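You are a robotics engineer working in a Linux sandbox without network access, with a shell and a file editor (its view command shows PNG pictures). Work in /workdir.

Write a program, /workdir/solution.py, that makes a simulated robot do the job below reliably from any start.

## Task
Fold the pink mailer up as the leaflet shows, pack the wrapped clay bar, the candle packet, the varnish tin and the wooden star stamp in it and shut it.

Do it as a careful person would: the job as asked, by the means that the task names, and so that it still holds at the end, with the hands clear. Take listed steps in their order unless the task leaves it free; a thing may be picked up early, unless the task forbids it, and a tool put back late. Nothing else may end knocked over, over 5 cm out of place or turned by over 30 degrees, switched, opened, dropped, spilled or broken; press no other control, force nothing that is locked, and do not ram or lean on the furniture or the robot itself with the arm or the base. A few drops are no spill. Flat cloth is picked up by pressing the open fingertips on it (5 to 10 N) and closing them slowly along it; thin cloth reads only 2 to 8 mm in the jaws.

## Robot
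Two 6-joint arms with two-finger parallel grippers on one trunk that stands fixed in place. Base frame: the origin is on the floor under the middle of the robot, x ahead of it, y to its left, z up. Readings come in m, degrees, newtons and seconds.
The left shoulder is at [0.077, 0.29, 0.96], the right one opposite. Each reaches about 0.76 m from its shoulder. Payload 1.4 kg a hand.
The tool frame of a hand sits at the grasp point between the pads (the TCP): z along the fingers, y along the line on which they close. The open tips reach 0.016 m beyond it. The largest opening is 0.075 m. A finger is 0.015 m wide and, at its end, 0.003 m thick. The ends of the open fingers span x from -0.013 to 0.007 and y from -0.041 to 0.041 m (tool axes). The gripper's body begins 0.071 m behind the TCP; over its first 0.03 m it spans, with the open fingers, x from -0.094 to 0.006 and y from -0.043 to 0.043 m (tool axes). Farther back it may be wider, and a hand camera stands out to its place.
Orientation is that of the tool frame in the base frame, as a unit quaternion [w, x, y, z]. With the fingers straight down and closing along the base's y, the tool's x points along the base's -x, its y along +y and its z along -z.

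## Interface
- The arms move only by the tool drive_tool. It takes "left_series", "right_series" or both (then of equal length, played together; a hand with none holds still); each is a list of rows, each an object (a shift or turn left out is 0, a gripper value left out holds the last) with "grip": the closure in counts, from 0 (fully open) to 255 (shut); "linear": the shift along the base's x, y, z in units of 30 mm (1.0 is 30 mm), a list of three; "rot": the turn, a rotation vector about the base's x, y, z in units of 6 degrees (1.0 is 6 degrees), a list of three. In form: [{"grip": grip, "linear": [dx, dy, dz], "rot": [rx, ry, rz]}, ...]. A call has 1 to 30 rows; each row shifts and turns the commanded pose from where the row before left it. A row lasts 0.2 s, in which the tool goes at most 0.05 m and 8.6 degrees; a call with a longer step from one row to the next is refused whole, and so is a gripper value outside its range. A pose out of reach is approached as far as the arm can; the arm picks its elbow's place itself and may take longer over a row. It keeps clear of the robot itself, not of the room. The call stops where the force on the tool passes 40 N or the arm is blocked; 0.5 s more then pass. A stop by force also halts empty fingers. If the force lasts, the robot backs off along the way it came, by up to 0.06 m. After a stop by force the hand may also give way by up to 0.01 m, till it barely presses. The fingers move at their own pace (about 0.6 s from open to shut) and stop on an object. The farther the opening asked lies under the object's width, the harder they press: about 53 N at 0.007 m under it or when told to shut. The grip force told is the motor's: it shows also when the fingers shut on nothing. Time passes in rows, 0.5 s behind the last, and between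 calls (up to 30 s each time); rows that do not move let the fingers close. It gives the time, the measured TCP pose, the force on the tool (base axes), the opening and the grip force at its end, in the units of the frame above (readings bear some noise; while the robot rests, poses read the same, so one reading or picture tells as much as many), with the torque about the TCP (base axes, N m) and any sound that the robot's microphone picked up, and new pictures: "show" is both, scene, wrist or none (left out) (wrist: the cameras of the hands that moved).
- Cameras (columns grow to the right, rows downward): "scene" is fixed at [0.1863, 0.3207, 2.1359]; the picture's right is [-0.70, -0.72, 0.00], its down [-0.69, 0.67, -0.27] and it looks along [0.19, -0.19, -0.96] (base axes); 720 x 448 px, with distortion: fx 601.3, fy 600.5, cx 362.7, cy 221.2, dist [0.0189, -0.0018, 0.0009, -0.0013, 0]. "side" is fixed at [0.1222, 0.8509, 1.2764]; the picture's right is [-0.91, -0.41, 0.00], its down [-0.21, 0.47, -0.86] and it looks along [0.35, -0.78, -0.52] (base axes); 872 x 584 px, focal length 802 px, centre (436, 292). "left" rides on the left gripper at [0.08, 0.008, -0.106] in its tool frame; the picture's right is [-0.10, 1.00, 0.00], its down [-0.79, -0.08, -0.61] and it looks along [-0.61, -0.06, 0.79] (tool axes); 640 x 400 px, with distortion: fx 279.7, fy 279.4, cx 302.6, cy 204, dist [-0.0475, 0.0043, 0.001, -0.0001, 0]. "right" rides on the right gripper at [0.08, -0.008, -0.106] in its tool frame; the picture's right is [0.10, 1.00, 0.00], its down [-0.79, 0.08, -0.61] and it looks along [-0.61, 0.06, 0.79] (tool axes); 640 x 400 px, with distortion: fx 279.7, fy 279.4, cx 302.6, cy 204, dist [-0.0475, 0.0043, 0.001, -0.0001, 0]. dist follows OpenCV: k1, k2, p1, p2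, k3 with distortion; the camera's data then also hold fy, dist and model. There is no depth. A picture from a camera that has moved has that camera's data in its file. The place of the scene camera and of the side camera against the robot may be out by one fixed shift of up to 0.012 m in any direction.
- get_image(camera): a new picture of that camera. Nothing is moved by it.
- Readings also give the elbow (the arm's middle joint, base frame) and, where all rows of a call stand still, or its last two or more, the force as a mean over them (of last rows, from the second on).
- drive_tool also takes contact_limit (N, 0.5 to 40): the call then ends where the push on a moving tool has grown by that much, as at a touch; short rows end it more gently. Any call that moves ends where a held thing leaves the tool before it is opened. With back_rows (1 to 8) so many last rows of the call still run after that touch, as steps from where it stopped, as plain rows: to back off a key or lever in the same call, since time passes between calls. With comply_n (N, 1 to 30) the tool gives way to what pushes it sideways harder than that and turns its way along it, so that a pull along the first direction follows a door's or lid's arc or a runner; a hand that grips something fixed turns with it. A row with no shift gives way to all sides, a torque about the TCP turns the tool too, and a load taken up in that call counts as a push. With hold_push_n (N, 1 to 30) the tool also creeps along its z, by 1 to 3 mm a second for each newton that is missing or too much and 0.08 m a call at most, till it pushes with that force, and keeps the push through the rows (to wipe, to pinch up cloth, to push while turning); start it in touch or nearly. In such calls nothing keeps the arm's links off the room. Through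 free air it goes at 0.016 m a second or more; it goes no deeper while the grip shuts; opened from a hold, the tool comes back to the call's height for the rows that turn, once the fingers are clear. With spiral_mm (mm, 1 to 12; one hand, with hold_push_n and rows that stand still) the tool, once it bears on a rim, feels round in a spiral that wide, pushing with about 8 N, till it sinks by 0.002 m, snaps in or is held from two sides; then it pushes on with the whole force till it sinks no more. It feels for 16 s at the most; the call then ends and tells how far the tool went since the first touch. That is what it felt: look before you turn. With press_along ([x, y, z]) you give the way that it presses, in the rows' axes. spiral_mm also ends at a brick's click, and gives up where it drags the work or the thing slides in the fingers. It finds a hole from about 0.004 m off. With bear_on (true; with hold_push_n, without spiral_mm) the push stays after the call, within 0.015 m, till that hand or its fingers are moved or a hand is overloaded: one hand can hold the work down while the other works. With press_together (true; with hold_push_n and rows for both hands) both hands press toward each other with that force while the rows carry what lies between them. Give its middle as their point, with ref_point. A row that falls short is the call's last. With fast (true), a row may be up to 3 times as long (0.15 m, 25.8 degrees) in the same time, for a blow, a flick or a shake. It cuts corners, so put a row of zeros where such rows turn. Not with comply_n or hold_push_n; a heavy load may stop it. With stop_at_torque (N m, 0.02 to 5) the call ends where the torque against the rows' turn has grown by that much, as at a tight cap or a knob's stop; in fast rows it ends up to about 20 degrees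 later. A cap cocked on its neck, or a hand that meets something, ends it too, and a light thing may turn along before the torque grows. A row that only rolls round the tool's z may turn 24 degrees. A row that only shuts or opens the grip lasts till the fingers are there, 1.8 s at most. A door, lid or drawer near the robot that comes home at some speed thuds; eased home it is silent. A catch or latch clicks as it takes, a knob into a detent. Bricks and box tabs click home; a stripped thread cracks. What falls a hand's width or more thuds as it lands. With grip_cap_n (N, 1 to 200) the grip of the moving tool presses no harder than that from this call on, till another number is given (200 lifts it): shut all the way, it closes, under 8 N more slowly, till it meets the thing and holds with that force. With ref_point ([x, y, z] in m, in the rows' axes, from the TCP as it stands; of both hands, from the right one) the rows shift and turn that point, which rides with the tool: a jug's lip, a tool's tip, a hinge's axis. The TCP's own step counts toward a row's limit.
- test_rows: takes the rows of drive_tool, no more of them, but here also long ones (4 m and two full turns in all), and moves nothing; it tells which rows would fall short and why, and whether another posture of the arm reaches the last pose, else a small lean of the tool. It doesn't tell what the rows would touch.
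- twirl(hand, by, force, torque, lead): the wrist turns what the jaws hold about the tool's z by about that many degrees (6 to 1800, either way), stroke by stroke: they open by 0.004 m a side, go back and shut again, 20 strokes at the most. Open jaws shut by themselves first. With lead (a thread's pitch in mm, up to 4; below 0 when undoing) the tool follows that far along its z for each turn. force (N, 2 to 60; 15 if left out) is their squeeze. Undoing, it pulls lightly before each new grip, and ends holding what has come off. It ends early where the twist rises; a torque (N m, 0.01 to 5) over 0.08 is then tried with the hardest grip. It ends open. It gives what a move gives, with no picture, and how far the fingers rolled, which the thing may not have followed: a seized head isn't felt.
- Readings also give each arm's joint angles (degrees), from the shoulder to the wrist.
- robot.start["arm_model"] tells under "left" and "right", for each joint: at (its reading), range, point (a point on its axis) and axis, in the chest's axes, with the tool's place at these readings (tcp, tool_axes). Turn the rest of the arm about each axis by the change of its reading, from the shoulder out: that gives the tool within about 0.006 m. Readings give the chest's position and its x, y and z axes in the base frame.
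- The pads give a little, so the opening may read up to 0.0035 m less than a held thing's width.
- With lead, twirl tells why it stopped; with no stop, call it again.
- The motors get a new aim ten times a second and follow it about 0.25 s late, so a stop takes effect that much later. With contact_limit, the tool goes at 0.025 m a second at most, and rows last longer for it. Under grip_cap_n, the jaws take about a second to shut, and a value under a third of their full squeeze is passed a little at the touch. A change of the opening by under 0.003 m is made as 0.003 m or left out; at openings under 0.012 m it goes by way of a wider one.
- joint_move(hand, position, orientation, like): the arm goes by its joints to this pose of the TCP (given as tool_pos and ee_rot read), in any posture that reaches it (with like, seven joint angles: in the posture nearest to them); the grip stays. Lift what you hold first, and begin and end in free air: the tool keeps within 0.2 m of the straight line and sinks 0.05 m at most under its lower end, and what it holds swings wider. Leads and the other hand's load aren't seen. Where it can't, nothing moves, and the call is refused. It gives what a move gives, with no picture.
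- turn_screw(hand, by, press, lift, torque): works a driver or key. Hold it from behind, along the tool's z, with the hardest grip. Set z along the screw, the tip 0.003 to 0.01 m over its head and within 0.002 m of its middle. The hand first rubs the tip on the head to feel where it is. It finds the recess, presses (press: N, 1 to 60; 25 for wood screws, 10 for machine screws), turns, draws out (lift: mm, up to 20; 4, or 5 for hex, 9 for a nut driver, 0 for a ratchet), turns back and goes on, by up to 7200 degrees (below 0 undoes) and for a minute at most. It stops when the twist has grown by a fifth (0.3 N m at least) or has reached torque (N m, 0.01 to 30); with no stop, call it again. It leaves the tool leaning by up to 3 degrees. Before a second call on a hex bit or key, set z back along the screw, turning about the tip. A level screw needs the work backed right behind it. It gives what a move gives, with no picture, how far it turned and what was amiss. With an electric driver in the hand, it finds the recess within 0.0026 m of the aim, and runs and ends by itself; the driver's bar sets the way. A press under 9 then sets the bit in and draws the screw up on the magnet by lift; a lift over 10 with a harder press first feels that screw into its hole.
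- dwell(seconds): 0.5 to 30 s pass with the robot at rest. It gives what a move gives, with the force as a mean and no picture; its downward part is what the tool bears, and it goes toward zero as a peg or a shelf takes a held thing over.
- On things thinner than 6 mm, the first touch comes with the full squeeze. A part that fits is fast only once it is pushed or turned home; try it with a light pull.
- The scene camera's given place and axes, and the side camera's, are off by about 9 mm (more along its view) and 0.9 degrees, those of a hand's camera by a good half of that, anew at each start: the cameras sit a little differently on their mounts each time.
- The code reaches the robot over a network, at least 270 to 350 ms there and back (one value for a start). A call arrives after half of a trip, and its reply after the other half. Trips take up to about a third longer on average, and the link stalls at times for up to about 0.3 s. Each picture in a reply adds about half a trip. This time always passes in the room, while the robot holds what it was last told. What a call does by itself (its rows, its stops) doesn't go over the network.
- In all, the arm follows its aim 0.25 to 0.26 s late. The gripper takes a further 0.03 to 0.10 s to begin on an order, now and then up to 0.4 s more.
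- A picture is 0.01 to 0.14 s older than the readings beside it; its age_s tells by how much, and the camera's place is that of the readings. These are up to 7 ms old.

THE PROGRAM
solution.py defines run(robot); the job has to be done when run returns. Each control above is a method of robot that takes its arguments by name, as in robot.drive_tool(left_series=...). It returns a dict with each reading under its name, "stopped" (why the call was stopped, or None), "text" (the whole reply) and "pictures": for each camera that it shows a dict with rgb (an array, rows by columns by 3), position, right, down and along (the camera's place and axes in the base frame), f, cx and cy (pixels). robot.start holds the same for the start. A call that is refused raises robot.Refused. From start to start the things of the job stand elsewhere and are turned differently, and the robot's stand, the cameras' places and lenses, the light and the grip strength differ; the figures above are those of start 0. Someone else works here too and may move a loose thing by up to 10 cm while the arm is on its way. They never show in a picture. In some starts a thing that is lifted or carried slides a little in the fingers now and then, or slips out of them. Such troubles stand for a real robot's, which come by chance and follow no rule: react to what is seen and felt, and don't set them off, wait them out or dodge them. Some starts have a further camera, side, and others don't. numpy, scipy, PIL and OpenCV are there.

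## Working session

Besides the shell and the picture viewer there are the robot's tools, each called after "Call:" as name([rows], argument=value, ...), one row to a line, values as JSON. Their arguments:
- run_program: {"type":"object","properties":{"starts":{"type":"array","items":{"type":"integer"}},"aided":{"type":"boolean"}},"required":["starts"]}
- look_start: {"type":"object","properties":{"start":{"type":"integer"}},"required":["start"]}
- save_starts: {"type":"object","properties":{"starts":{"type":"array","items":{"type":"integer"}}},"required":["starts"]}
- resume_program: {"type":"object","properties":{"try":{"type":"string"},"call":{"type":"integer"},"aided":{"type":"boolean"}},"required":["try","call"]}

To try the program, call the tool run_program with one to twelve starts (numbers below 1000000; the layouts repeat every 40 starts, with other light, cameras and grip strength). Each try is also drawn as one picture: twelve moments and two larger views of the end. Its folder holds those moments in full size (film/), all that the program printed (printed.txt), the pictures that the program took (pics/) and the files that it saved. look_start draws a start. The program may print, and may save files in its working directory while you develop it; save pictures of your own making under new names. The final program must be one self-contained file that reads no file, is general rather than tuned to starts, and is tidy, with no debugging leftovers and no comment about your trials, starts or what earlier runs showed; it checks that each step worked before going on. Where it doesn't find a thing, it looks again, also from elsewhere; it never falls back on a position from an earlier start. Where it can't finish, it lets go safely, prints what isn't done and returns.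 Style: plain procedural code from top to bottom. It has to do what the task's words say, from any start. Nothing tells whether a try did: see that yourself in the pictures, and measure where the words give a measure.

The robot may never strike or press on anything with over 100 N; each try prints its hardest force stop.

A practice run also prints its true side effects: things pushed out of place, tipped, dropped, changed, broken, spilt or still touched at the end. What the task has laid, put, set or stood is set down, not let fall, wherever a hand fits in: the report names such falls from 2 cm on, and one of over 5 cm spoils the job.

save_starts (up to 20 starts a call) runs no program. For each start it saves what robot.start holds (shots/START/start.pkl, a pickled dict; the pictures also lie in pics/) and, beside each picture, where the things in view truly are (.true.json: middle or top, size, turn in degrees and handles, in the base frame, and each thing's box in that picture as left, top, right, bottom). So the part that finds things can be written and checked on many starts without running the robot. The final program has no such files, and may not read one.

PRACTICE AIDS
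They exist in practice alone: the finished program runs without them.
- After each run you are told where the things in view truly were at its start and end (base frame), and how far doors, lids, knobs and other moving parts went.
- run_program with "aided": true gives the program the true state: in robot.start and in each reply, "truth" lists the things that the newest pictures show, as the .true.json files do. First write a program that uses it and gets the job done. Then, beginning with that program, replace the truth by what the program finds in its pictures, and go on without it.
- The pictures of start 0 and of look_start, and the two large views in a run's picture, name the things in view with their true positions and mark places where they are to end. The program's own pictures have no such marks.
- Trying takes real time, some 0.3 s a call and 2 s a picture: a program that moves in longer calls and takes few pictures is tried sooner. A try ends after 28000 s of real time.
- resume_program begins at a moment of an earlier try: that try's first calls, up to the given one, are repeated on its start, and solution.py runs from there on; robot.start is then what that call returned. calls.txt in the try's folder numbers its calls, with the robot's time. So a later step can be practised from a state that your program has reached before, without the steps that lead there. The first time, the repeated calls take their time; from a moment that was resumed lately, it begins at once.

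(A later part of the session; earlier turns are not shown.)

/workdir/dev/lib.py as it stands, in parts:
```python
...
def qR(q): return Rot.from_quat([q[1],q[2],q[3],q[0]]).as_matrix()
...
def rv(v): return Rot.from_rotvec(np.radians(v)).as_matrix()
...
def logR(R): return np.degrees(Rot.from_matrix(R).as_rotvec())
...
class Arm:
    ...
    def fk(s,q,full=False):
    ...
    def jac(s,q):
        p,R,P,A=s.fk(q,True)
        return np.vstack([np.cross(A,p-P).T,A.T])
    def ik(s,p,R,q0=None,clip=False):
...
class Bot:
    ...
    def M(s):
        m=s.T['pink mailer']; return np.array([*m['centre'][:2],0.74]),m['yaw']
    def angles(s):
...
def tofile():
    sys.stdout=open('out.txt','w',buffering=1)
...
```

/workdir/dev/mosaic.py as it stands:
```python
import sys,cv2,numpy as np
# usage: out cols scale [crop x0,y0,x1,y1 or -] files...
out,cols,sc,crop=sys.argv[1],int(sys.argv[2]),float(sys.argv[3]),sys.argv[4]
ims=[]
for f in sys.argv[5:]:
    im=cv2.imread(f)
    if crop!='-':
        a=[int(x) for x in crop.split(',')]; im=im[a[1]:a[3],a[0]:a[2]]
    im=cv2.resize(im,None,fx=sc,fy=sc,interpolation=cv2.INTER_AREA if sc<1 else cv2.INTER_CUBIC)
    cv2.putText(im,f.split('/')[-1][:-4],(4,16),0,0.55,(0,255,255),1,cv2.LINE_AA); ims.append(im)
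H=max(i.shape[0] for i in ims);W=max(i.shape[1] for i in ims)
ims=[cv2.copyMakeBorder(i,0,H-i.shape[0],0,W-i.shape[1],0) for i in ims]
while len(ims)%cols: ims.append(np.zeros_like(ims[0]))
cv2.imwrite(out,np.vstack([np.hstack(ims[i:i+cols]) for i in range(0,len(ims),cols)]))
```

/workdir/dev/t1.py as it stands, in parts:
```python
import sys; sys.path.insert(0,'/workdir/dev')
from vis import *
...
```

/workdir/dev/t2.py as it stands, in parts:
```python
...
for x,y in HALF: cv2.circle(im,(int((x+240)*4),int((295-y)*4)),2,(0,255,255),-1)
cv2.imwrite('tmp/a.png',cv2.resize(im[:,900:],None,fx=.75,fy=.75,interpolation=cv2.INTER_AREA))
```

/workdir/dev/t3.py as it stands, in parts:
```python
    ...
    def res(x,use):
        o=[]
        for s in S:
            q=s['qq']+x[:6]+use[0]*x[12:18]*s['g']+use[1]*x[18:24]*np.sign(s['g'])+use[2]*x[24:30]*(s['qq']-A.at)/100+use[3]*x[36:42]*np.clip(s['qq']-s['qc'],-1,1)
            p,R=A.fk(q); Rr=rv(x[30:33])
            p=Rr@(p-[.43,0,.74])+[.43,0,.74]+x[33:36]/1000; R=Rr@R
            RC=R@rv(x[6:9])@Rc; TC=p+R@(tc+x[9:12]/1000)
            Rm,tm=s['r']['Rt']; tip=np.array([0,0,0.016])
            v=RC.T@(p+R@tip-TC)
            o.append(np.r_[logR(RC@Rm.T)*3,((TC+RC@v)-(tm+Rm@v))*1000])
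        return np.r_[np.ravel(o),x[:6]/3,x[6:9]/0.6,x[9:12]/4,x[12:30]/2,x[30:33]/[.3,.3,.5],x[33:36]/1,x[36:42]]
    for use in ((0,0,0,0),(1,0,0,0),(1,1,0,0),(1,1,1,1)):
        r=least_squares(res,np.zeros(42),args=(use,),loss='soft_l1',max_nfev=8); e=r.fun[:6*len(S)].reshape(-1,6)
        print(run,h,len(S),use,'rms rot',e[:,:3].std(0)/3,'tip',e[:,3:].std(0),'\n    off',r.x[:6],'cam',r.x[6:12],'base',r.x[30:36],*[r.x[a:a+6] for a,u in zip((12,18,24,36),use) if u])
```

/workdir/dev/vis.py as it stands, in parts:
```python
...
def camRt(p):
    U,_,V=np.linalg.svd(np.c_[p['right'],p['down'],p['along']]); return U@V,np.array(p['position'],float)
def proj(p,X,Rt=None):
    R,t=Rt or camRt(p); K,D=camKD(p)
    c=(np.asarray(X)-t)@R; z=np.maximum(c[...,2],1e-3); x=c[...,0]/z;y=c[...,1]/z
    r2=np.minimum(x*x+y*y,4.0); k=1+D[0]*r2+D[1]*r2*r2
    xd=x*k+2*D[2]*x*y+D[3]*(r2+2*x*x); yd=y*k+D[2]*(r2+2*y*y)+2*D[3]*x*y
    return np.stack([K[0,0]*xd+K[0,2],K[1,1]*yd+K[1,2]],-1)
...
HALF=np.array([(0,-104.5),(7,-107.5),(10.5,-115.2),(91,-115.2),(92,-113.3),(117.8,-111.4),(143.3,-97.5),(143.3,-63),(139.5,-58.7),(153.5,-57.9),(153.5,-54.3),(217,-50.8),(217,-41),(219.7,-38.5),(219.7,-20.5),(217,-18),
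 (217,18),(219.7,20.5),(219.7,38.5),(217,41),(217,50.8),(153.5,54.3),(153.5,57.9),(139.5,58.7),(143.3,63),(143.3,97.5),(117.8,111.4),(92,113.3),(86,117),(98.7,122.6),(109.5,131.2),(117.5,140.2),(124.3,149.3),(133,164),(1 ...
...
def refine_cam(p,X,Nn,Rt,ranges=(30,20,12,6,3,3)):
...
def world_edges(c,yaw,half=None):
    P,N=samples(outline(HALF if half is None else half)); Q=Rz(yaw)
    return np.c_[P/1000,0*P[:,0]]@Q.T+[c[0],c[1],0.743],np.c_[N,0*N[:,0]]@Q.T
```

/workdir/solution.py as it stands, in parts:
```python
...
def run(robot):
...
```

```bash
cd /workdir; export OMP_NUM_THREADS=1 OPENBLAS_NUM_THREADS=1; python3 - <<'E'
s=open('dev/t3.py').read()
i=s.index('    for use in')
s=s[:i]+'''    for use in ((0,0,0,0),(1,0,0,0),(1,1,0,0),(1,1,1,1)):
        x=np.zeros(42)
        for it in range(2):
            f=res(x,use); Jm=np.array([(res(x+1e-3*e,use)-f)/1e-3 for e in np.eye(42)]).T; dx=np.zeros(42)
            for k in range(8):
                r=f+Jm@dx; w=np.ones(len(f)); 
                if k: w[:6*len(S)]=1/np.sqrt(1+(r[:6*len(S)]/2)**2)
                dx=-np.linalg.lstsq(Jm*w[:,None],f*w,rcond=None)[0]
            x+=dx
        e=res(x,use)[:6*len(S)].reshape(-1,6)
        print(run[4:],h,use,'rot',e[:,:3].std(0)/3,'tip',e[:,3:].std(0),*(['\\n    off',x[:6],'cam',x[6:12],'base',x[30:36],'\\n    ']+[x[a:a+6] for a,u in zip((12,18,24,36),use) if u] if use==(1,1,0,0) else []))
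'''
s=s.replace("x[33:36]/1,","x[33:36]/2,")
open('dev/t3.py','w').write(s)
E
python3 dev/t3.py | tail -n +4
```

```text
start22 left (0, 0, 0, 0) rot [0.22 0.21 0.24] tip [1.15 1.34 1.12]
start22 left (1, 0, 0, 0) rot [0.21 0.17 0.23] tip [1.03 1.27 1.08]
start22 left (1, 1, 0, 0) rot [0.2  0.18 0.23] tip [1.05 1.25 1.09] 
    off [-1.    0.79 -0.78  3.11  1.1   1.05] cam [-0.04  0.45 -0.09  7.68  1.57  5.35] base [ 0.41 -0.02 -0.68  9.46 -6.08 -0.57] 
     [ 0.   -0.07  0.2   0.82 -0.5   0.  ] [-0.    0.35 -0.35  0.01  0.14 -0.02]
start22 left (1, 1, 1, 1) rot [0.22 0.19 0.17] tip [0.66 0.78 0.69]
right [[ 0.1  -0.79 -0.61]
 [ 1.    0.08  0.06]
 [ 0.   -0.61  0.79]] [ 0.08 -0.01 -0.11] [ 0.   10.55  5.2   0.56  0.02  0.  ] [0.   1.43 0.27 0.25 0.1  0.  ]
start22 right (0, 0, 0, 0) rot [0.19 0.24 0.19] tip [1.16 1.15 0.73]
start22 right (1, 0, 0, 0) rot [0.13 0.15 0.18] tip [1.18 1.17 0.66]
start22 right (1, 1, 0, 0) rot [0.13 0.15 0.18] tip [1.16 1.16 0.65] 
    off [ 1.   -0.77  0.3  -2.24  0.51 -5.5 ] cam [ 0.19 -0.15 -0.11  1.54 -2.29 -6.79] base [-0.03 -0.72 -0.83 -4.49 -1.42  0.45] 
     [ 0.    0.07  0.01  0.73  0.53 -0.  ] [-0.   -0.34  0.13 -1.    0.14  0.02]
start22 right (1, 1, 1, 1) rot [0.13 0.14 0.14] tip [0.86 0.76 0.6 ]
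start13 left (0, 0, 0, 0) rot [0.3  0.3  0.16] tip [1.55 1.67 2.25]
start13 left (1, 0, 0, 0) rot [0.24 0.25 0.16] tip [1.52 1.72 2.09]
start13 left (1, 1, 0, 0) rot [0.24 0.25 0.16] tip [1.51 1.71 2.09] 
    off [ 0.77 -0.77 -0.15 -1.84  0.15 -1.07] cam [ 0.33  0.05 -0.11  4.17  3.39 -1.3 ] base [-0.05 -0.77  1.21 -7.26  2.64 -0.56] 
     [-0.    0.07  0.08  0.34  1.97 -0.  ] [ 0.   -0.34 -0.07 -0.82 -0.06 -0.05]
start13 left (1, 1, 1, 1) rot [0.24 0.21 0.14] tip [1.26 1.36 2.  ]
start13 right (0, 0, 0, 0) rot [0.24 0.22 0.19] tip [0.97 1.29 0.83]
start13 right (1, 0, 0, 0) rot [0.22 0.14 0.19] tip [0.72 1.35 0.84]
start13 right (1, 1, 0, 0) rot [0.22 0.14 0.19] tip [0.7  1.37 0.83] 
    off [-1.07  0.53 -0.45  2.29 -0.88 -5.39] cam [  0.37  -0.32  -0.1  -11.53  -1.73   8.32] base [-0.51 -0.17  0.84  8.4   4.83 -0.82] 
     [-0.   -0.04  0.14  0.79  0.62 -0.  ] [ 0.    0.24 -0.2  -0.06 -0.07  0.  ]
start13 right (1, 1, 1, 1) rot [0.2  0.14 0.15] tip [0.6  0.9  0.66]
start7 left (0, 0, 0, 0) rot [0.21 0.14 0.18] tip [0.98 1.09 0.9 ]
start7 left (1, 0, 0, 0) rot [0.14 0.09 0.18] tip [0.9  1.16 0.76]
start7 left (1, 1, 0, 0) rot [0.14 0.1  0.16] tip [0.91 1.15 0.75] 
    off [ 0.27 -1.5   0.88 -2.34 -0.55  1.74] cam [ 0.21 -0.29  0.22 -0.93 -6.19  2.56] base [ 0.04 -1.03  0.92 -6.48  2.83 -1.36] 
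     [-0.    0.1   0.01  0.35  1.56  0.  ] [-0.   -0.67  0.39 -1.04 -0.    0.1 ]
start7 left (1, 1, 1, 1) rot [0.14 0.11 0.13] tip [0.74 0.96 0.68]
start7 right (0, 0, 0, 0) rot [0.32 0.25 0.4 ] tip [1.26 1.4  1.2 ]
start7 right (1, 0, 0, 0) rot [0.33 0.2  0.41] tip [1.09 1.26 1.06]
start7 right (1, 1, 0, 0) rot [0.32 0.19 0.42] tip [1.09 1.23 1.01] 
    off [-0.9  -0.32  0.43  2.25 -0.41  0.71] cam [-0.28 -0.25 -0.2  -1.13  4.87  7.11] base [-0.08 -0.12  1.37  7.79  3.09  0.47] 
     [-0.    0.06 -0.04  0.44 -0.34 -0.  ] [ 0.   -0.14  0.19  0.2   0.13 -0.31]
start7 right (1, 1, 1, 1) rot [0.31 0.22 0.39] tip [1.17 1.17 0.97]
```

```bash
cd /workdir; export OMP_NUM_THREADS=1 OPENBLAS_NUM_THREADS=1
cat > dev/t4.py <<'E'
import sys; sys.path.insert(0,'/workdir/dev')
from vis import *
d=pickle.load(open('runs/008_start22/data.pkl','rb')); m=d['T']['pink mailer']; X,N=world_edges(m['centre'],m['yaw'])
p=dict(d['side']); p['rgb']=cv2.imread('runs/004_start22/o0.png')[:,:,::-1]
r=refine_cam(p,X,N,camRt(p)); print(r['x'],r['n'],r['sd'])
A=Arm(d['model']['left']); L=pickle.load(open('runs/004_start22/log.pkl','rb'))
x=np.array([-1.,1.3,-0.2,3.4,1.1,1.05])
rows=[]
for nm,n in (('o0',2),('c0',4),('o3',15),('c3',17),('o4',19),('c4',21)):
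    e=[l for l in L if l['n']==n][0]; q=np.array(e['last']['left_joint angles'])[J]
    pp,R=A.fk(q+x); Rr=rv([.41,-.02,-.68]); pp=Rr@(pp-[.43,0,.74])+[.43,0,.74]+np.array([9.46,-6.08,-.57])/1000; R=Rr@R
    im=cv2.imread(f'runs/004_start22/{nm}.png'); w=e['last']['left_width']*500
    u,v=np.meshgrid(np.arange(-110,70,.4),np.arange(-110,30,.4))
    if nm[1]=='0': P=np.stack([u,0*u+w+1,v],-1)
    else: P=np.stack([0*u+6,u+20,v],-1)
    uv=proj(p,P/1000@R.T+pp,r['Rt']).astype(np.float32)
    o=(255*(cv2.remap(im,uv[...,0],uv[...,1],cv2.INTER_CUBIC)/255.)**.55).astype(np.uint8)
    for k in range(-100,70,20):
        cv2.line(o,(int((k+110)/.4),0),(int((k+110)/.4),350),(0,200,0),1); cv2.putText(o,str(k if nm[1]=='0' else k+20),(int((k+110)/.4)+2,345),0,.4,(0,0,255))
    for k in range(-100,30,20):
        cv2.line(o,(0,int((k+110)/.4)),(450,int((k+110)/.4)),(0,200,0),1); cv2.putText(o,str(k),(2,int((k+110)/.4)-2),0,.4,(0,0,255))
    rows.append(o)
cv2.imwrite('tmp/a.png',np.vstack([np.hstack(rows[0::2]),np.hstack(rows[1::2])]))
E
python3 dev/t4.py
```

```text
[ 0.1426  0.053  -0.1633  1.0331 -2.0413 -2.1815] 278 [0.0354 0.0478 0.0348 0.5175 0.5362 1.0613]
```

View /workdir/tmp/a.png

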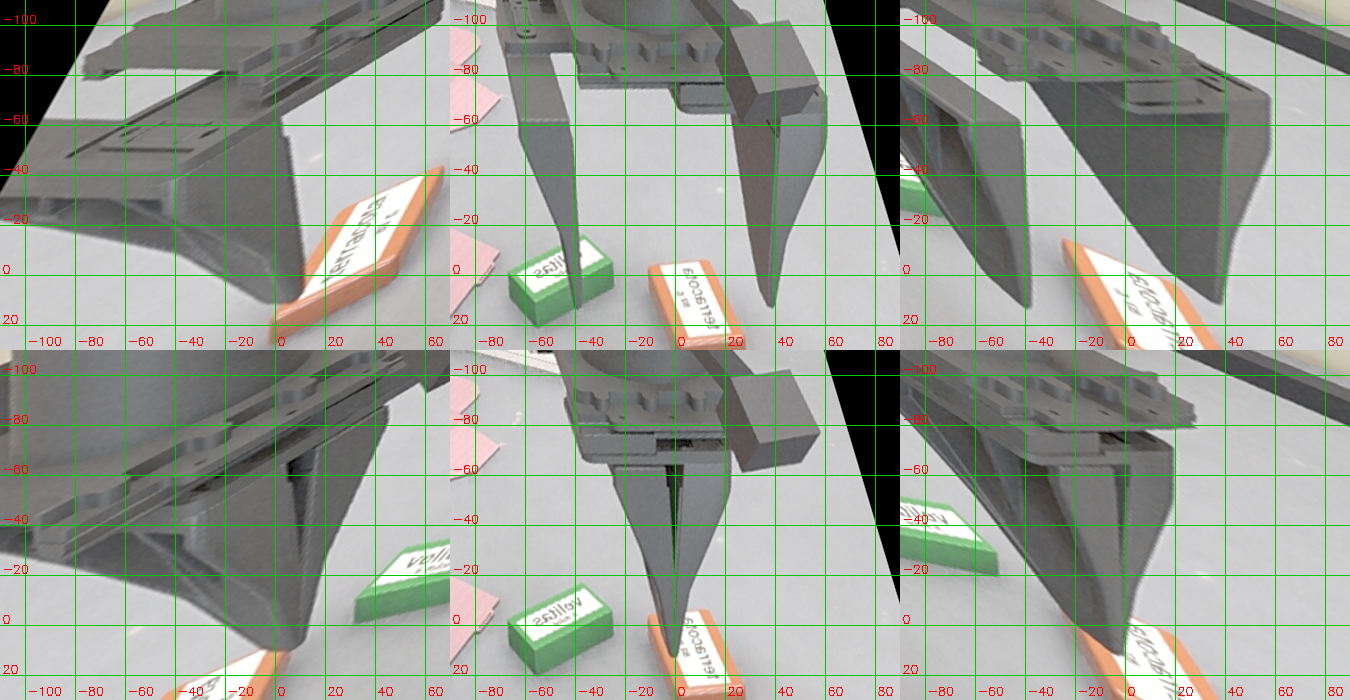

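```bash
cd /workdir; export OMP_NUM_THREADS=1 OPENBLAS_NUM_THREADS=1; cat > dev/t5.py <<'E'
import sys; sys.path.insert(0,'/workdir/dev')
from vis import *
np.set_printoptions(precision=2)
out=pickle.load(open('tmp/pnp.pkl','rb'))
for run,(L,X,model) in out.items():
  for h in ('left','right'):
    if run[-1]=='7' and h=='right': continue
    A=Arm(model[h]); S=[s for s in L if s['h']==h]
    E=[];D=[];Gs=[]
    for a,s in zip(S,S[1:]):
        q=A.ik(*s['pose'],s['q'])[0]; qc=A.ik(*s['cmd'],s['q'])[0]
        p=s['cmd'][0]*.75+a['cmd'][0]*.25; R=rv(logR(a['cmd'][1]@s['cmd'][1].T)*.25)@s['cmd'][1]
        D.append(qc-A.ik(p,R,qc)[0]); E.append(q-qc)
    E=np.array(E);D=np.array(D)
    up=np.array([np.median(E[D[:,j]>1.2,j]) for j in range(6)]); dn=np.array([np.median(E[D[:,j]<-1.2,j]) for j in range(6)])
    sd=np.array([np.std(np.r_[E[D[:,j]>1.2,j]-up[j],E[D[:,j]<-1.2,j]-dn[j]]) for j in range(6)])
    print(run,h,'d',(dn-up)/2,'bias',(dn+up)/2,'sd',sd)
ims=[]
for s in range(6):
    st=pickle.load(open(f'shots/{s}/start.pkl','rb'))
    for h in ('left','right'):
        p=st['pictures'][h]; R=qR(st[h+'_ee_rot']); t=np.array(st[h+'_tool_pos'])
        im=p['rgb'][:,:,::-1].copy()
        for sg in (-1,1):
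            uv=proj(p,t+R@np.array([0.006,sg*0.039,0.014]))
            x,y=np.round(uv).astype(int)
            c=cv2.resize(im[y-30:y+40,x-28:x+28],None,fx=3,fy=3,interpolation=cv2.INTER_CUBIC); cv2.circle(c,(85,91),2,(0,0,255),-1); ims.append(c)
cv2.imwrite('tmp/a.png',np.vstack([np.hstack(ims[i:i+8]) for i in range(0,24,8)]))
E
python3 dev/t5.py
```

```text
008_start22 left d [0.28 1.44 1.29 0.81 0.69 0.59] bias [-0.   -0.42  1.16 -0.46 -0.11  0.23] sd [0.17 0.49 0.56 0.44 0.18 0.13]
008_start22 right d [0.09 1.31 0.97 0.95 0.73 0.54] bias [ 0.16 -0.12  0.56 -0.3  -0.07  0.24] sd [0.21 0.45 0.48 0.33 0.18 0.15]
008_start13 left d [0.12 1.52 1.02 0.87 0.76 0.49] bias [-0.18  0.1   0.88 -0.61 -0.18 -0.16] sd [0.13 0.81 1.13 0.82 0.16 0.14]
008_start13 right d [0.14 1.15 0.94 0.78 0.75 0.58] bias [ 0.18  0.07  0.07 -0.01  0.02  0.02] sd [0.18 0.27 0.55 0.36 0.18 0.17]
008_start7 left d [0.25 1.39 1.04 1.   0.8  0.58] bias [ 0.06 -0.16  0.64 -0.09 -0.08  0.24] sd [0.14 0.45 0.65 0.49 0.18 0.18]
```

View /workdir/tmp/a.png

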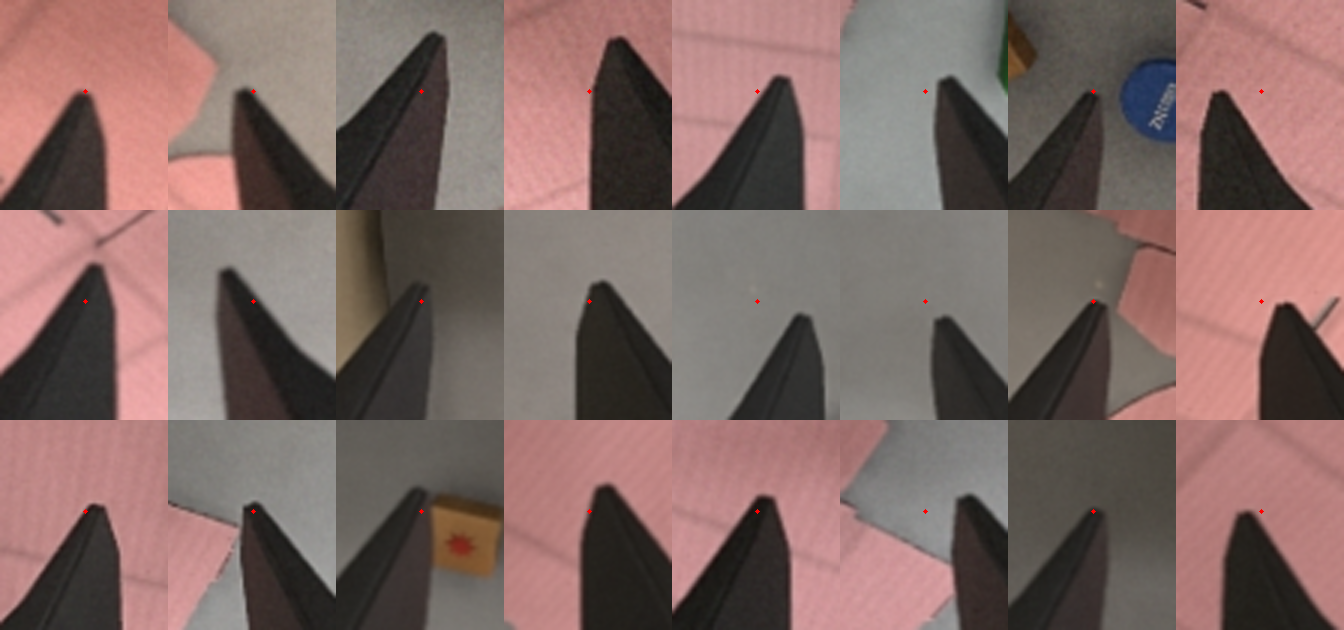

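```bash
cd /workdir; export OMP_NUM_THREADS=1 OPENBLAS_NUM_THREADS=1; cut -c1-100 runs/008_start13/out.txt | sed -n '1,38p' | awk '{printf "%s", $0; print ""}' | sed 's/.*| l p/p/' | cut -c1-66 | paste - - ; grep -v "t0 $" runs/008_start13/out.txt | cut -c150-; cat >> dev/vis.py <<'E'
def tip_px(gray,guess):
    x0,y0=int(guess[0])-36,int(guess[1])-40
    w=cv2.GaussianBlur(cv2.resize(gray[y0:y0+85,x0:x0+72].astype(np.float32),None,fx=4,fy=4,interpolation=cv2.INTER_LINEAR),(0,0),2)
    lo,hi=np.percentile(w,8),np.percentile(w[:120],50)
    n,lab,st,_=cv2.connectedComponentsWithStats((w<(lo+hi)/2).astype(np.uint8))
    if n<2 or hi<1.5*lo: return None
    k=1+np.argmax(st[1:,4]); top=st[k,1]
    if top<2 or top>300: return None
    xs=np.nonzero(lab[top+4:top+12]==k)[1]; wd=len(xs)/32
    if not 3<wd<11: return None
    return np.array([x0+(xs.mean()+.5)/4-.5,y0+(top+1)/4-.5])
E
cat > dev/t6.py <<'E'
import sys; sys.path.insert(0,'/workdir/dev')
from vis import *
O=[]
for s in range(40):
    st=pickle.load(open(f'shots/{s}/start.pkl','rb'))
    for h in ('left','right'):
        p=st['pictures'][h]; R=qR(st[h+'_ee_rot']); t=np.array(st[h+'_tool_pos'])
        g=p['rgb'].astype(np.float32).mean(2)
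        uv=[tip_px(g,proj(p,t+R@np.array([0.006,sg*0.039,0.014]))) for sg in (-1,1)]
        if uv[0] is None or uv[1] is None: continue
        r=least_squares(lambda x: np.r_[proj(p,t+R@(x+[0,-39,0])/1000)-uv[0],proj(p,t+R@(x+[0,39,0])/1000)-uv[1]],np.array([6.,0,14]))
        O.append(np.r_[r.x,r.fun[1],h=='left'])
O=np.array(O); O=O[np.abs(O[:,3])<2.5]; print(len(O),O.mean(0),np.median(O,0),O.std(0)); print(O[O[:,4]==1].mean(0),O[O[:,4]==0].mean(0))
for run in ('008_start22','008_start13','008_start7'):
    d=pickle.load(open(f'runs/{run}/data.pkl','rb'))
    for h in ('left','right'):
        S=[s for s in d['data'] if s['h']==h and s['w']>0.0745]
        for sub in (S[:8],S[8:16]):
            g=np.percentile([s['pic']['rgb'].astype(np.float32).mean(2) for s in sub],75,axis=0); p=sub[0]['pic']; t,R=sub[0]['pose']
            uv=[tip_px(g,proj(p,t+R@np.array([0.006,sg*0.039,0.014]))) for sg in (-1,1)]
            r=least_squares(lambda x: np.r_[proj(p,t+R@(x+[0,-39,0])/1000)-uv[0],proj(p,t+R@(x+[0,39,0])/1000)-uv[1]],np.array([6.,0,14]))
            print(run,h,r.x,r.fun[1].round(2))
E
python3 dev/t6.py
```

```text
p[244.2 474.2 978.2] e[-5.8 -5.8 -1.8] er[0.  0.9 2.1] F[-1.2  0. 	p[ 489.4 -113.5  859.6] e[-1.9  4.7  3. ] er[ 0.7 -0.5  0.4] F[-2.
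p[335.8 -15.4 860.4] e[ 1.1 -3.2 -8.8] er[-0.4  0.8  0.2] F[ 1.1 -	p[ 404.6 -154.6  858.6] e[-2.5  6.2  4.3] er[ 0.2  0.7 -0.4] F[-1.
p[ 384.6 -156.1  927.7] e[ 7.5 -1.7 11. ] er[-1.8 -1.9  1. ] F[ 0.	p[331.4 -27.1 897.7] e[ -2.8   4.3 -13.4] er[ 1.1  1.6 -0.3] F[-0.
p[371.3  -7.1 825.4] e[-0.4  1.5 -7.9] er[1.3 0.9 0.3] F[ 1.4 -0.6	p[449.8 -38.8 860.8] e[-3.5 -2.7  3.4] er[-0.9 -0.3 -1.4] F[-2.1  
p[389.4 -57.4 818.8] e[  1.3   5.1 -12.8] er[1.3 1.  0.9] F[ 3.  -	p[386.7 -77.4 830. ] e[ -5.4   8.  -20.4] er[ 2.1  2.2 -0.6] F[ 0.
p[459.7 -48.4 914.5] e[0.6 1.3 3.6] er[-0.1 -0.9  0.5] F[-2.4  1. 	p[453.2 -65.7 828.7] e[-7.5  1.1  2.3] er[-0.1  0.7 -1.2] F[-2.5  
p[380.2 -96.3 894.9] e[ -2.3   1.8 -18.6] er[0.7 1.7 0.1] F[ 0.1  	p[392.1 -39.5 852.7] e[ 0.9 -0.5  0.8] er[-0.5  0.4 -0.8] F[ 0.  -
p[413.4  42.5 841.8] e[-0.5  2.3  0.4] er[ 0.1 -0.9  0.6] F[-3.5  	p[431.1   1.7 866.9] e[ -1.9   1.3 -12.4] er[0.4 2.  0.6] F[ 2.4 -
p[ 404.9 -103.2  855.4] e[-1.1  0.6 -7.1] er[ 0.9 -0.1 -0.5] F[ 1.	p[378.9 -10.4 829.5] e[ 0.  -5.3 -8.1] er[-0.5  1.2 -0.2] F[ 1.4 -
p[461.5 -65.  881. ] e[-0.1  1.   3.7] er[-1.3 -0.4 -0.7] F[-1.9  	p[ 452.5 -127.6  829.6] e[ 0.5 -0.9  4.8] er[-0.6 -1.3  0.7] F[-2.
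p[477.2  31.3 800.8] e[  3.5  -1.  -11.7] er[1.  0.3 0.3] F[ 2.9 -	p[ 433.7 -130.5  846.1] e[1.8 0.  7. ] er[-1.2 -0.6 -0.5] F[-3.2  
p[ 397.  -189.9  835.3] e[ 1.4 -1.7 16.3] er[-1.5 -0.1  0. ] F[-0.	p[ 339.2 -174.9  903.1] e[  5.1   2.4 -13. ] er[1.  0.4 0.8] F[ 1.
p[ 451.1 -171.5  825.7] e[-7.3  5.8 -2.6] er[ 0.6  1.9 -0.1] F[-2.	p[416.5 -91.1 871.3] e[ 1.7  0.  -2. ] er[-1.1  0.3 -0.7] F[-0.5  
p[342.1 -96.  858.5] e[  2.6   4.5 -13.2] er[1.6 0.8 0.9] F[ 1.  -	p[357.6  43.3 813.6] e[4.2 0.2 3.3] er[-0.2 -1.5 -0.6] F[0.1 0.7 1
p[481.3 -64.  846.4] e[-3.9  5.4  3. ] er[-0.4  0.9  0.2] F[-2.1  	p[439.1 -70.  817.3] e[3.2 3.4 3.2] er[-0.7 -1.1  0. ] F[-2.7  3.5
p[464.5  35.5 868.3] e[ -3.7   6.7 -14.8] er[0.3 2.1 0.8] F[-0.4  	p[490.4   6.5 902.1] e[ -0.2   4.5 -15.6] er[ 1.5  1.1 -0.3] F[ 4.
p[356.9 -45.7 815. ] e[-2.  -0.   0.8] er[-0.9  0.8 -0.5] F[-2.4  	p[425.2  19.9 820.9] e[ -0.4   4.1 -10.8] er[1.  0.9 0.8] F[ 2.3 -
p[423.9 -54.  827.1] e[-0.6  1.3  2.6] er[-0.1 -1.4 -0.4] F[-3.   	p[484.5  12.5 838.9] e[-1.5  0.1  4.6] er[-0.3 -0.4  0.3] F[-4.3  
p[ 456.7 -115.8  836.8] e[ -2.    2.2 -12.9] er[ 0.6  1.2 -0.9] F[	p[252.3 474.7 973.9] e[ 2.3 -5.3 -6.1] er[-0.9 -1.3  2.3] F[-1.  -
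73 [ 6.2652 -0.0307 15.7894  0.0361  0.5205] [ 5.9369  0.1021 15.4942 -0.0229  1.    ] [4.5897 3.1581 5.0355 0.4147 0.4996]
[ 6.2339  0.4156 15.8888 -0.0085  1.    ] [ 6.2992 -0.5153 15.6815  0.0845  0.    ]Traceback (most recent call last):
  File "/workdir/dev/t6.py", line 21, in <module>
    r=least_squares(lambda x: np.r_[proj(p,t+R@(x+[0,-39,0])/1000)-uv[0],proj(p,t+R@(x+[0,39,0])/1000)-uv[1]],np.array([6.,0,14]))
    return func(*args, **kwargs)
    vector_fun = VectorFunction(
        fun_wrapped,
    ...<6 lines>...
        workers=workers
    )
    self._update_fun()
    ~~~~~~~~~~~~~~~~^^
    self.f = self.fun_wrapped(xp_copy(self.x))
             ~~~~~~~~~~~~~~~~^^^^^^^^^^^^^^^^^
    return np.atleast_1d(self.fun(x))
                         ~~~~~~~~^^^
    return self.f(x, *self.args, **self.kwargs)
           ~~~~~~^^^^^^^^^^^^^^^^^^^^^^^^^^^^^^
  File "/workdir/dev/t6.py", line 21, in <lambda>
    r=least_squares(lambda x: np.r_[proj(p,t+R@(x+[0,-39,0])/1000)-uv[0],proj(p,t+R@(x+[0,39,0])/1000)-uv[1]],np.array([6.,0,14]))
                                    ~~~~~~~~~~~~~~~~~~~~~~~~~~~~~~^~~~~~
TypeError: unsupported operand type(s) for -: 'float' and 'NoneType'
```

```bash
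cd /workdir; export OMP_NUM_THREADS=1 OPENBLAS_NUM_THREADS=1; cat > dev/t5.py <<'E'
import sys; sys.path.insert(0,'/workdir/dev')
from vis import *
np.set_printoptions(precision=1)
out=pickle.load(open('tmp/pnp.pkl','rb'))
L,X,model=out['008_start13']; h='left'
A=Arm(model[h]); S=[s for s in L if s['h']==h]
for a,s in list(zip(S,S[1:]))[:26]:
    q=A.ik(*s['pose'],s['q'])[0]; qc=A.ik(*s['cmd'],s['q'])[0]
    p=s['cmd'][0]*.75+a['cmd'][0]*.25; R=rv(logR(a['cmd'][1]@s['cmd'][1].T)*.25)@s['cmd'][1]
    tau=A.jac(q).T@np.r_[s['F'],s['T']]
    print(np.round(q),'D',(qc-A.ik(p,R,qc)[0])[:4],'E',(q-qc)[:4],'tau',tau[:4])
E
python3 dev/t5.py
```

```text
[ 51.  35.  85.  51.  86. -38.] D [ 4.9 -5.3  7.7  4. ] E [-0.2  1.4 -0.3 -0.9] tau [-0.   0.2 -0.3 -0.5]
[51. 50. 64. 32. 92. 25.] D [ 1.1  5.  -5.9 -4.4] E [-0.4 -1.5  1.5  0.5] tau [-0.3  0.   0.7  0.7]
[ 52.  62.  24.  71.  70. -50.] D [  0.6  10.9 -26.   21.5] E [-0.4 -3.9  5.8 -4.6] tau [ 0.2 -0.6 -0.5 -0.3]
[ 53.  34.  79.  58.  86. -45.] D [ 0.2 -5.   8.4 -1.1] E [-0.3  1.1  1.3 -0.4] tau [-0.2  0.1  0.4  0.3]
[ 40.  26. 115.   8.  68. -45.] D [ -3.4   0.3   7.7 -13.2] E [ 0.1  1.4 -0.8  0.9] tau [-0.3 -0.1 -0.5 -0.3]
[41. 45. 71. 41. 98. 37.] D [ -0.7   8.5 -17.6  15.9] E [ 0.2 -1.2  1.6 -1.3] tau [-0.2  0.5  1.   0.7]
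[ 50.  37.  95.  20.  87. -46.] D [ 2.2 -1.7  5.1 -2.8] E [-0.4  1.8 -0.4  0.2] tau [-0.6 -0.1 -0.8 -0.6]
[ 52.  37.  95.  14.  95. -15.] D [ 0.6  0.  -0.6 -0.9] E [-0.3  1.8  0.7  0.5] tau [-0.3  0.7  0.7  0.3]
[ 38.  37.  75.  39.  68. -67.] D [-3.4  3.1 -9.3 11.2] E [ 0.  -1.   1.1 -1. ] tau [0.4 0.6 1.  0.6]
[38. 49. 73. 29. 72. -6.] D [-0.4  3.3 -0.9 -2.2] E [ 0.2 -1.1  1.3  0.5] tau [-0.1  0.7  1.2  0.9]
[ 50.  42.  67.  46.  84. -13.] D [ 3.3 -1.3 -3.2  5.5] E [-0.2  1.3  1.6 -1.4] tau [-0.1  0.3  0.2  0. ]
[ 56.  34.  97.  19. 126.  25.] D [ 1.4  1.9  2.6 -2.1] E [-0.3 -0.4  0.3 -0.6] tau [ 0.3 -0.4 -0.4 -0.2]
[25. 40. 86. 41. 60. -3.] D [ -6.9   8.  -10.7  13.2] E [-0.1 -1.2  1.9 -1.6] tau [0.7 0.1 0.9 0.7]
[ 46.  37.  84.  42.  98. -64.] D [ 4.5 -3.7  7.2 -7.5] E [-0.3  1.8 -0.7  0.7] tau [-0.  -0.2 -0.9 -0.7]
[42. 41. 85. 18. 71. 22.] D [ -0.3  -1.9   9.5 -15.8] E [ 0.2  0.8 -0.1  0. ] tau [-0.1 -0.5 -0.8 -0.5]
[ 41.  31. 101.  25.  70. -50.] D [ 0.1 -3.5  6.1  0.4] E [ 0.1  1.9 -1.  -0.5] tau [ 0.   0.2 -0.4 -0.4]
[ 49.  44.  72.  33. 122.  40.] D [  1.7   9.5 -19.1  16.5] E [-0.3 -1.8  2.7 -2.5] tau [-0.5  0.3  0.9  0.7]
[43. 62. 48. 43. 83. 39.] D [-1.6  6.9 -9.5  4.1] E [ 0.2 -2.2  3.4 -2.7] tau [0.6 0.9 1.1 0.8]
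[ 28.  45.  85.  32.  61. -75.] D [-4.6 -2.8  5.4  3.4] E [ 0.2  2.3 -1.6 -0.1] tau [-0.6  0.4 -0.5 -0.6]
[42. 65. 39. 54. 75. 41.] D [  2.8   8.4 -16.8  10.3] E [-0.3 -1.4  1.6 -1.2] tau [0.7 0.4 0.8 0.8]
[50. 64. 45. 40. 75. 18.] D [ 2.   0.2  1.1 -3.4] E [-0.2 -1.7  0.1  0.3] tau [-0.  -0.3 -0.1  0.1]
[53. 69. 17. 73. 65. -7.] D [  0.9   5.6 -17.   13.9] E [-0.5  1.3  0.2 -0.6] tau [-0.1  0.  -0.2 -0.5]
[ 45.  65.  47.  32.  68. -11.] D [-1.8  2.6  1.5 -8.2] E [-0.2 -1.1  2.2  0.5] tau [0.  0.4 0.9 0.9]
[ 49.  62.  36.  67. 100.  23.] D [  0.5   3.9 -11.1  14.8] E [-0.4 -1.4  3.2 -2.6] tau [0.  0.2 0.2 0.1]
[ 60.  39.  83.  37.  95. -48.] D [ 2.4 -4.8  9.  -5.1] E [-0.5  1.9 -0.5  0.4] tau [ 0.1 -0.1 -0.5 -0.4]
[29. 43. 88. 49. 70. 29.] D [-9.3  0.5  6.9 -2.3] E [-0.1 -0.7  0.  -0.5] tau [-0.2 -0.6 -0.2  0.2]
```

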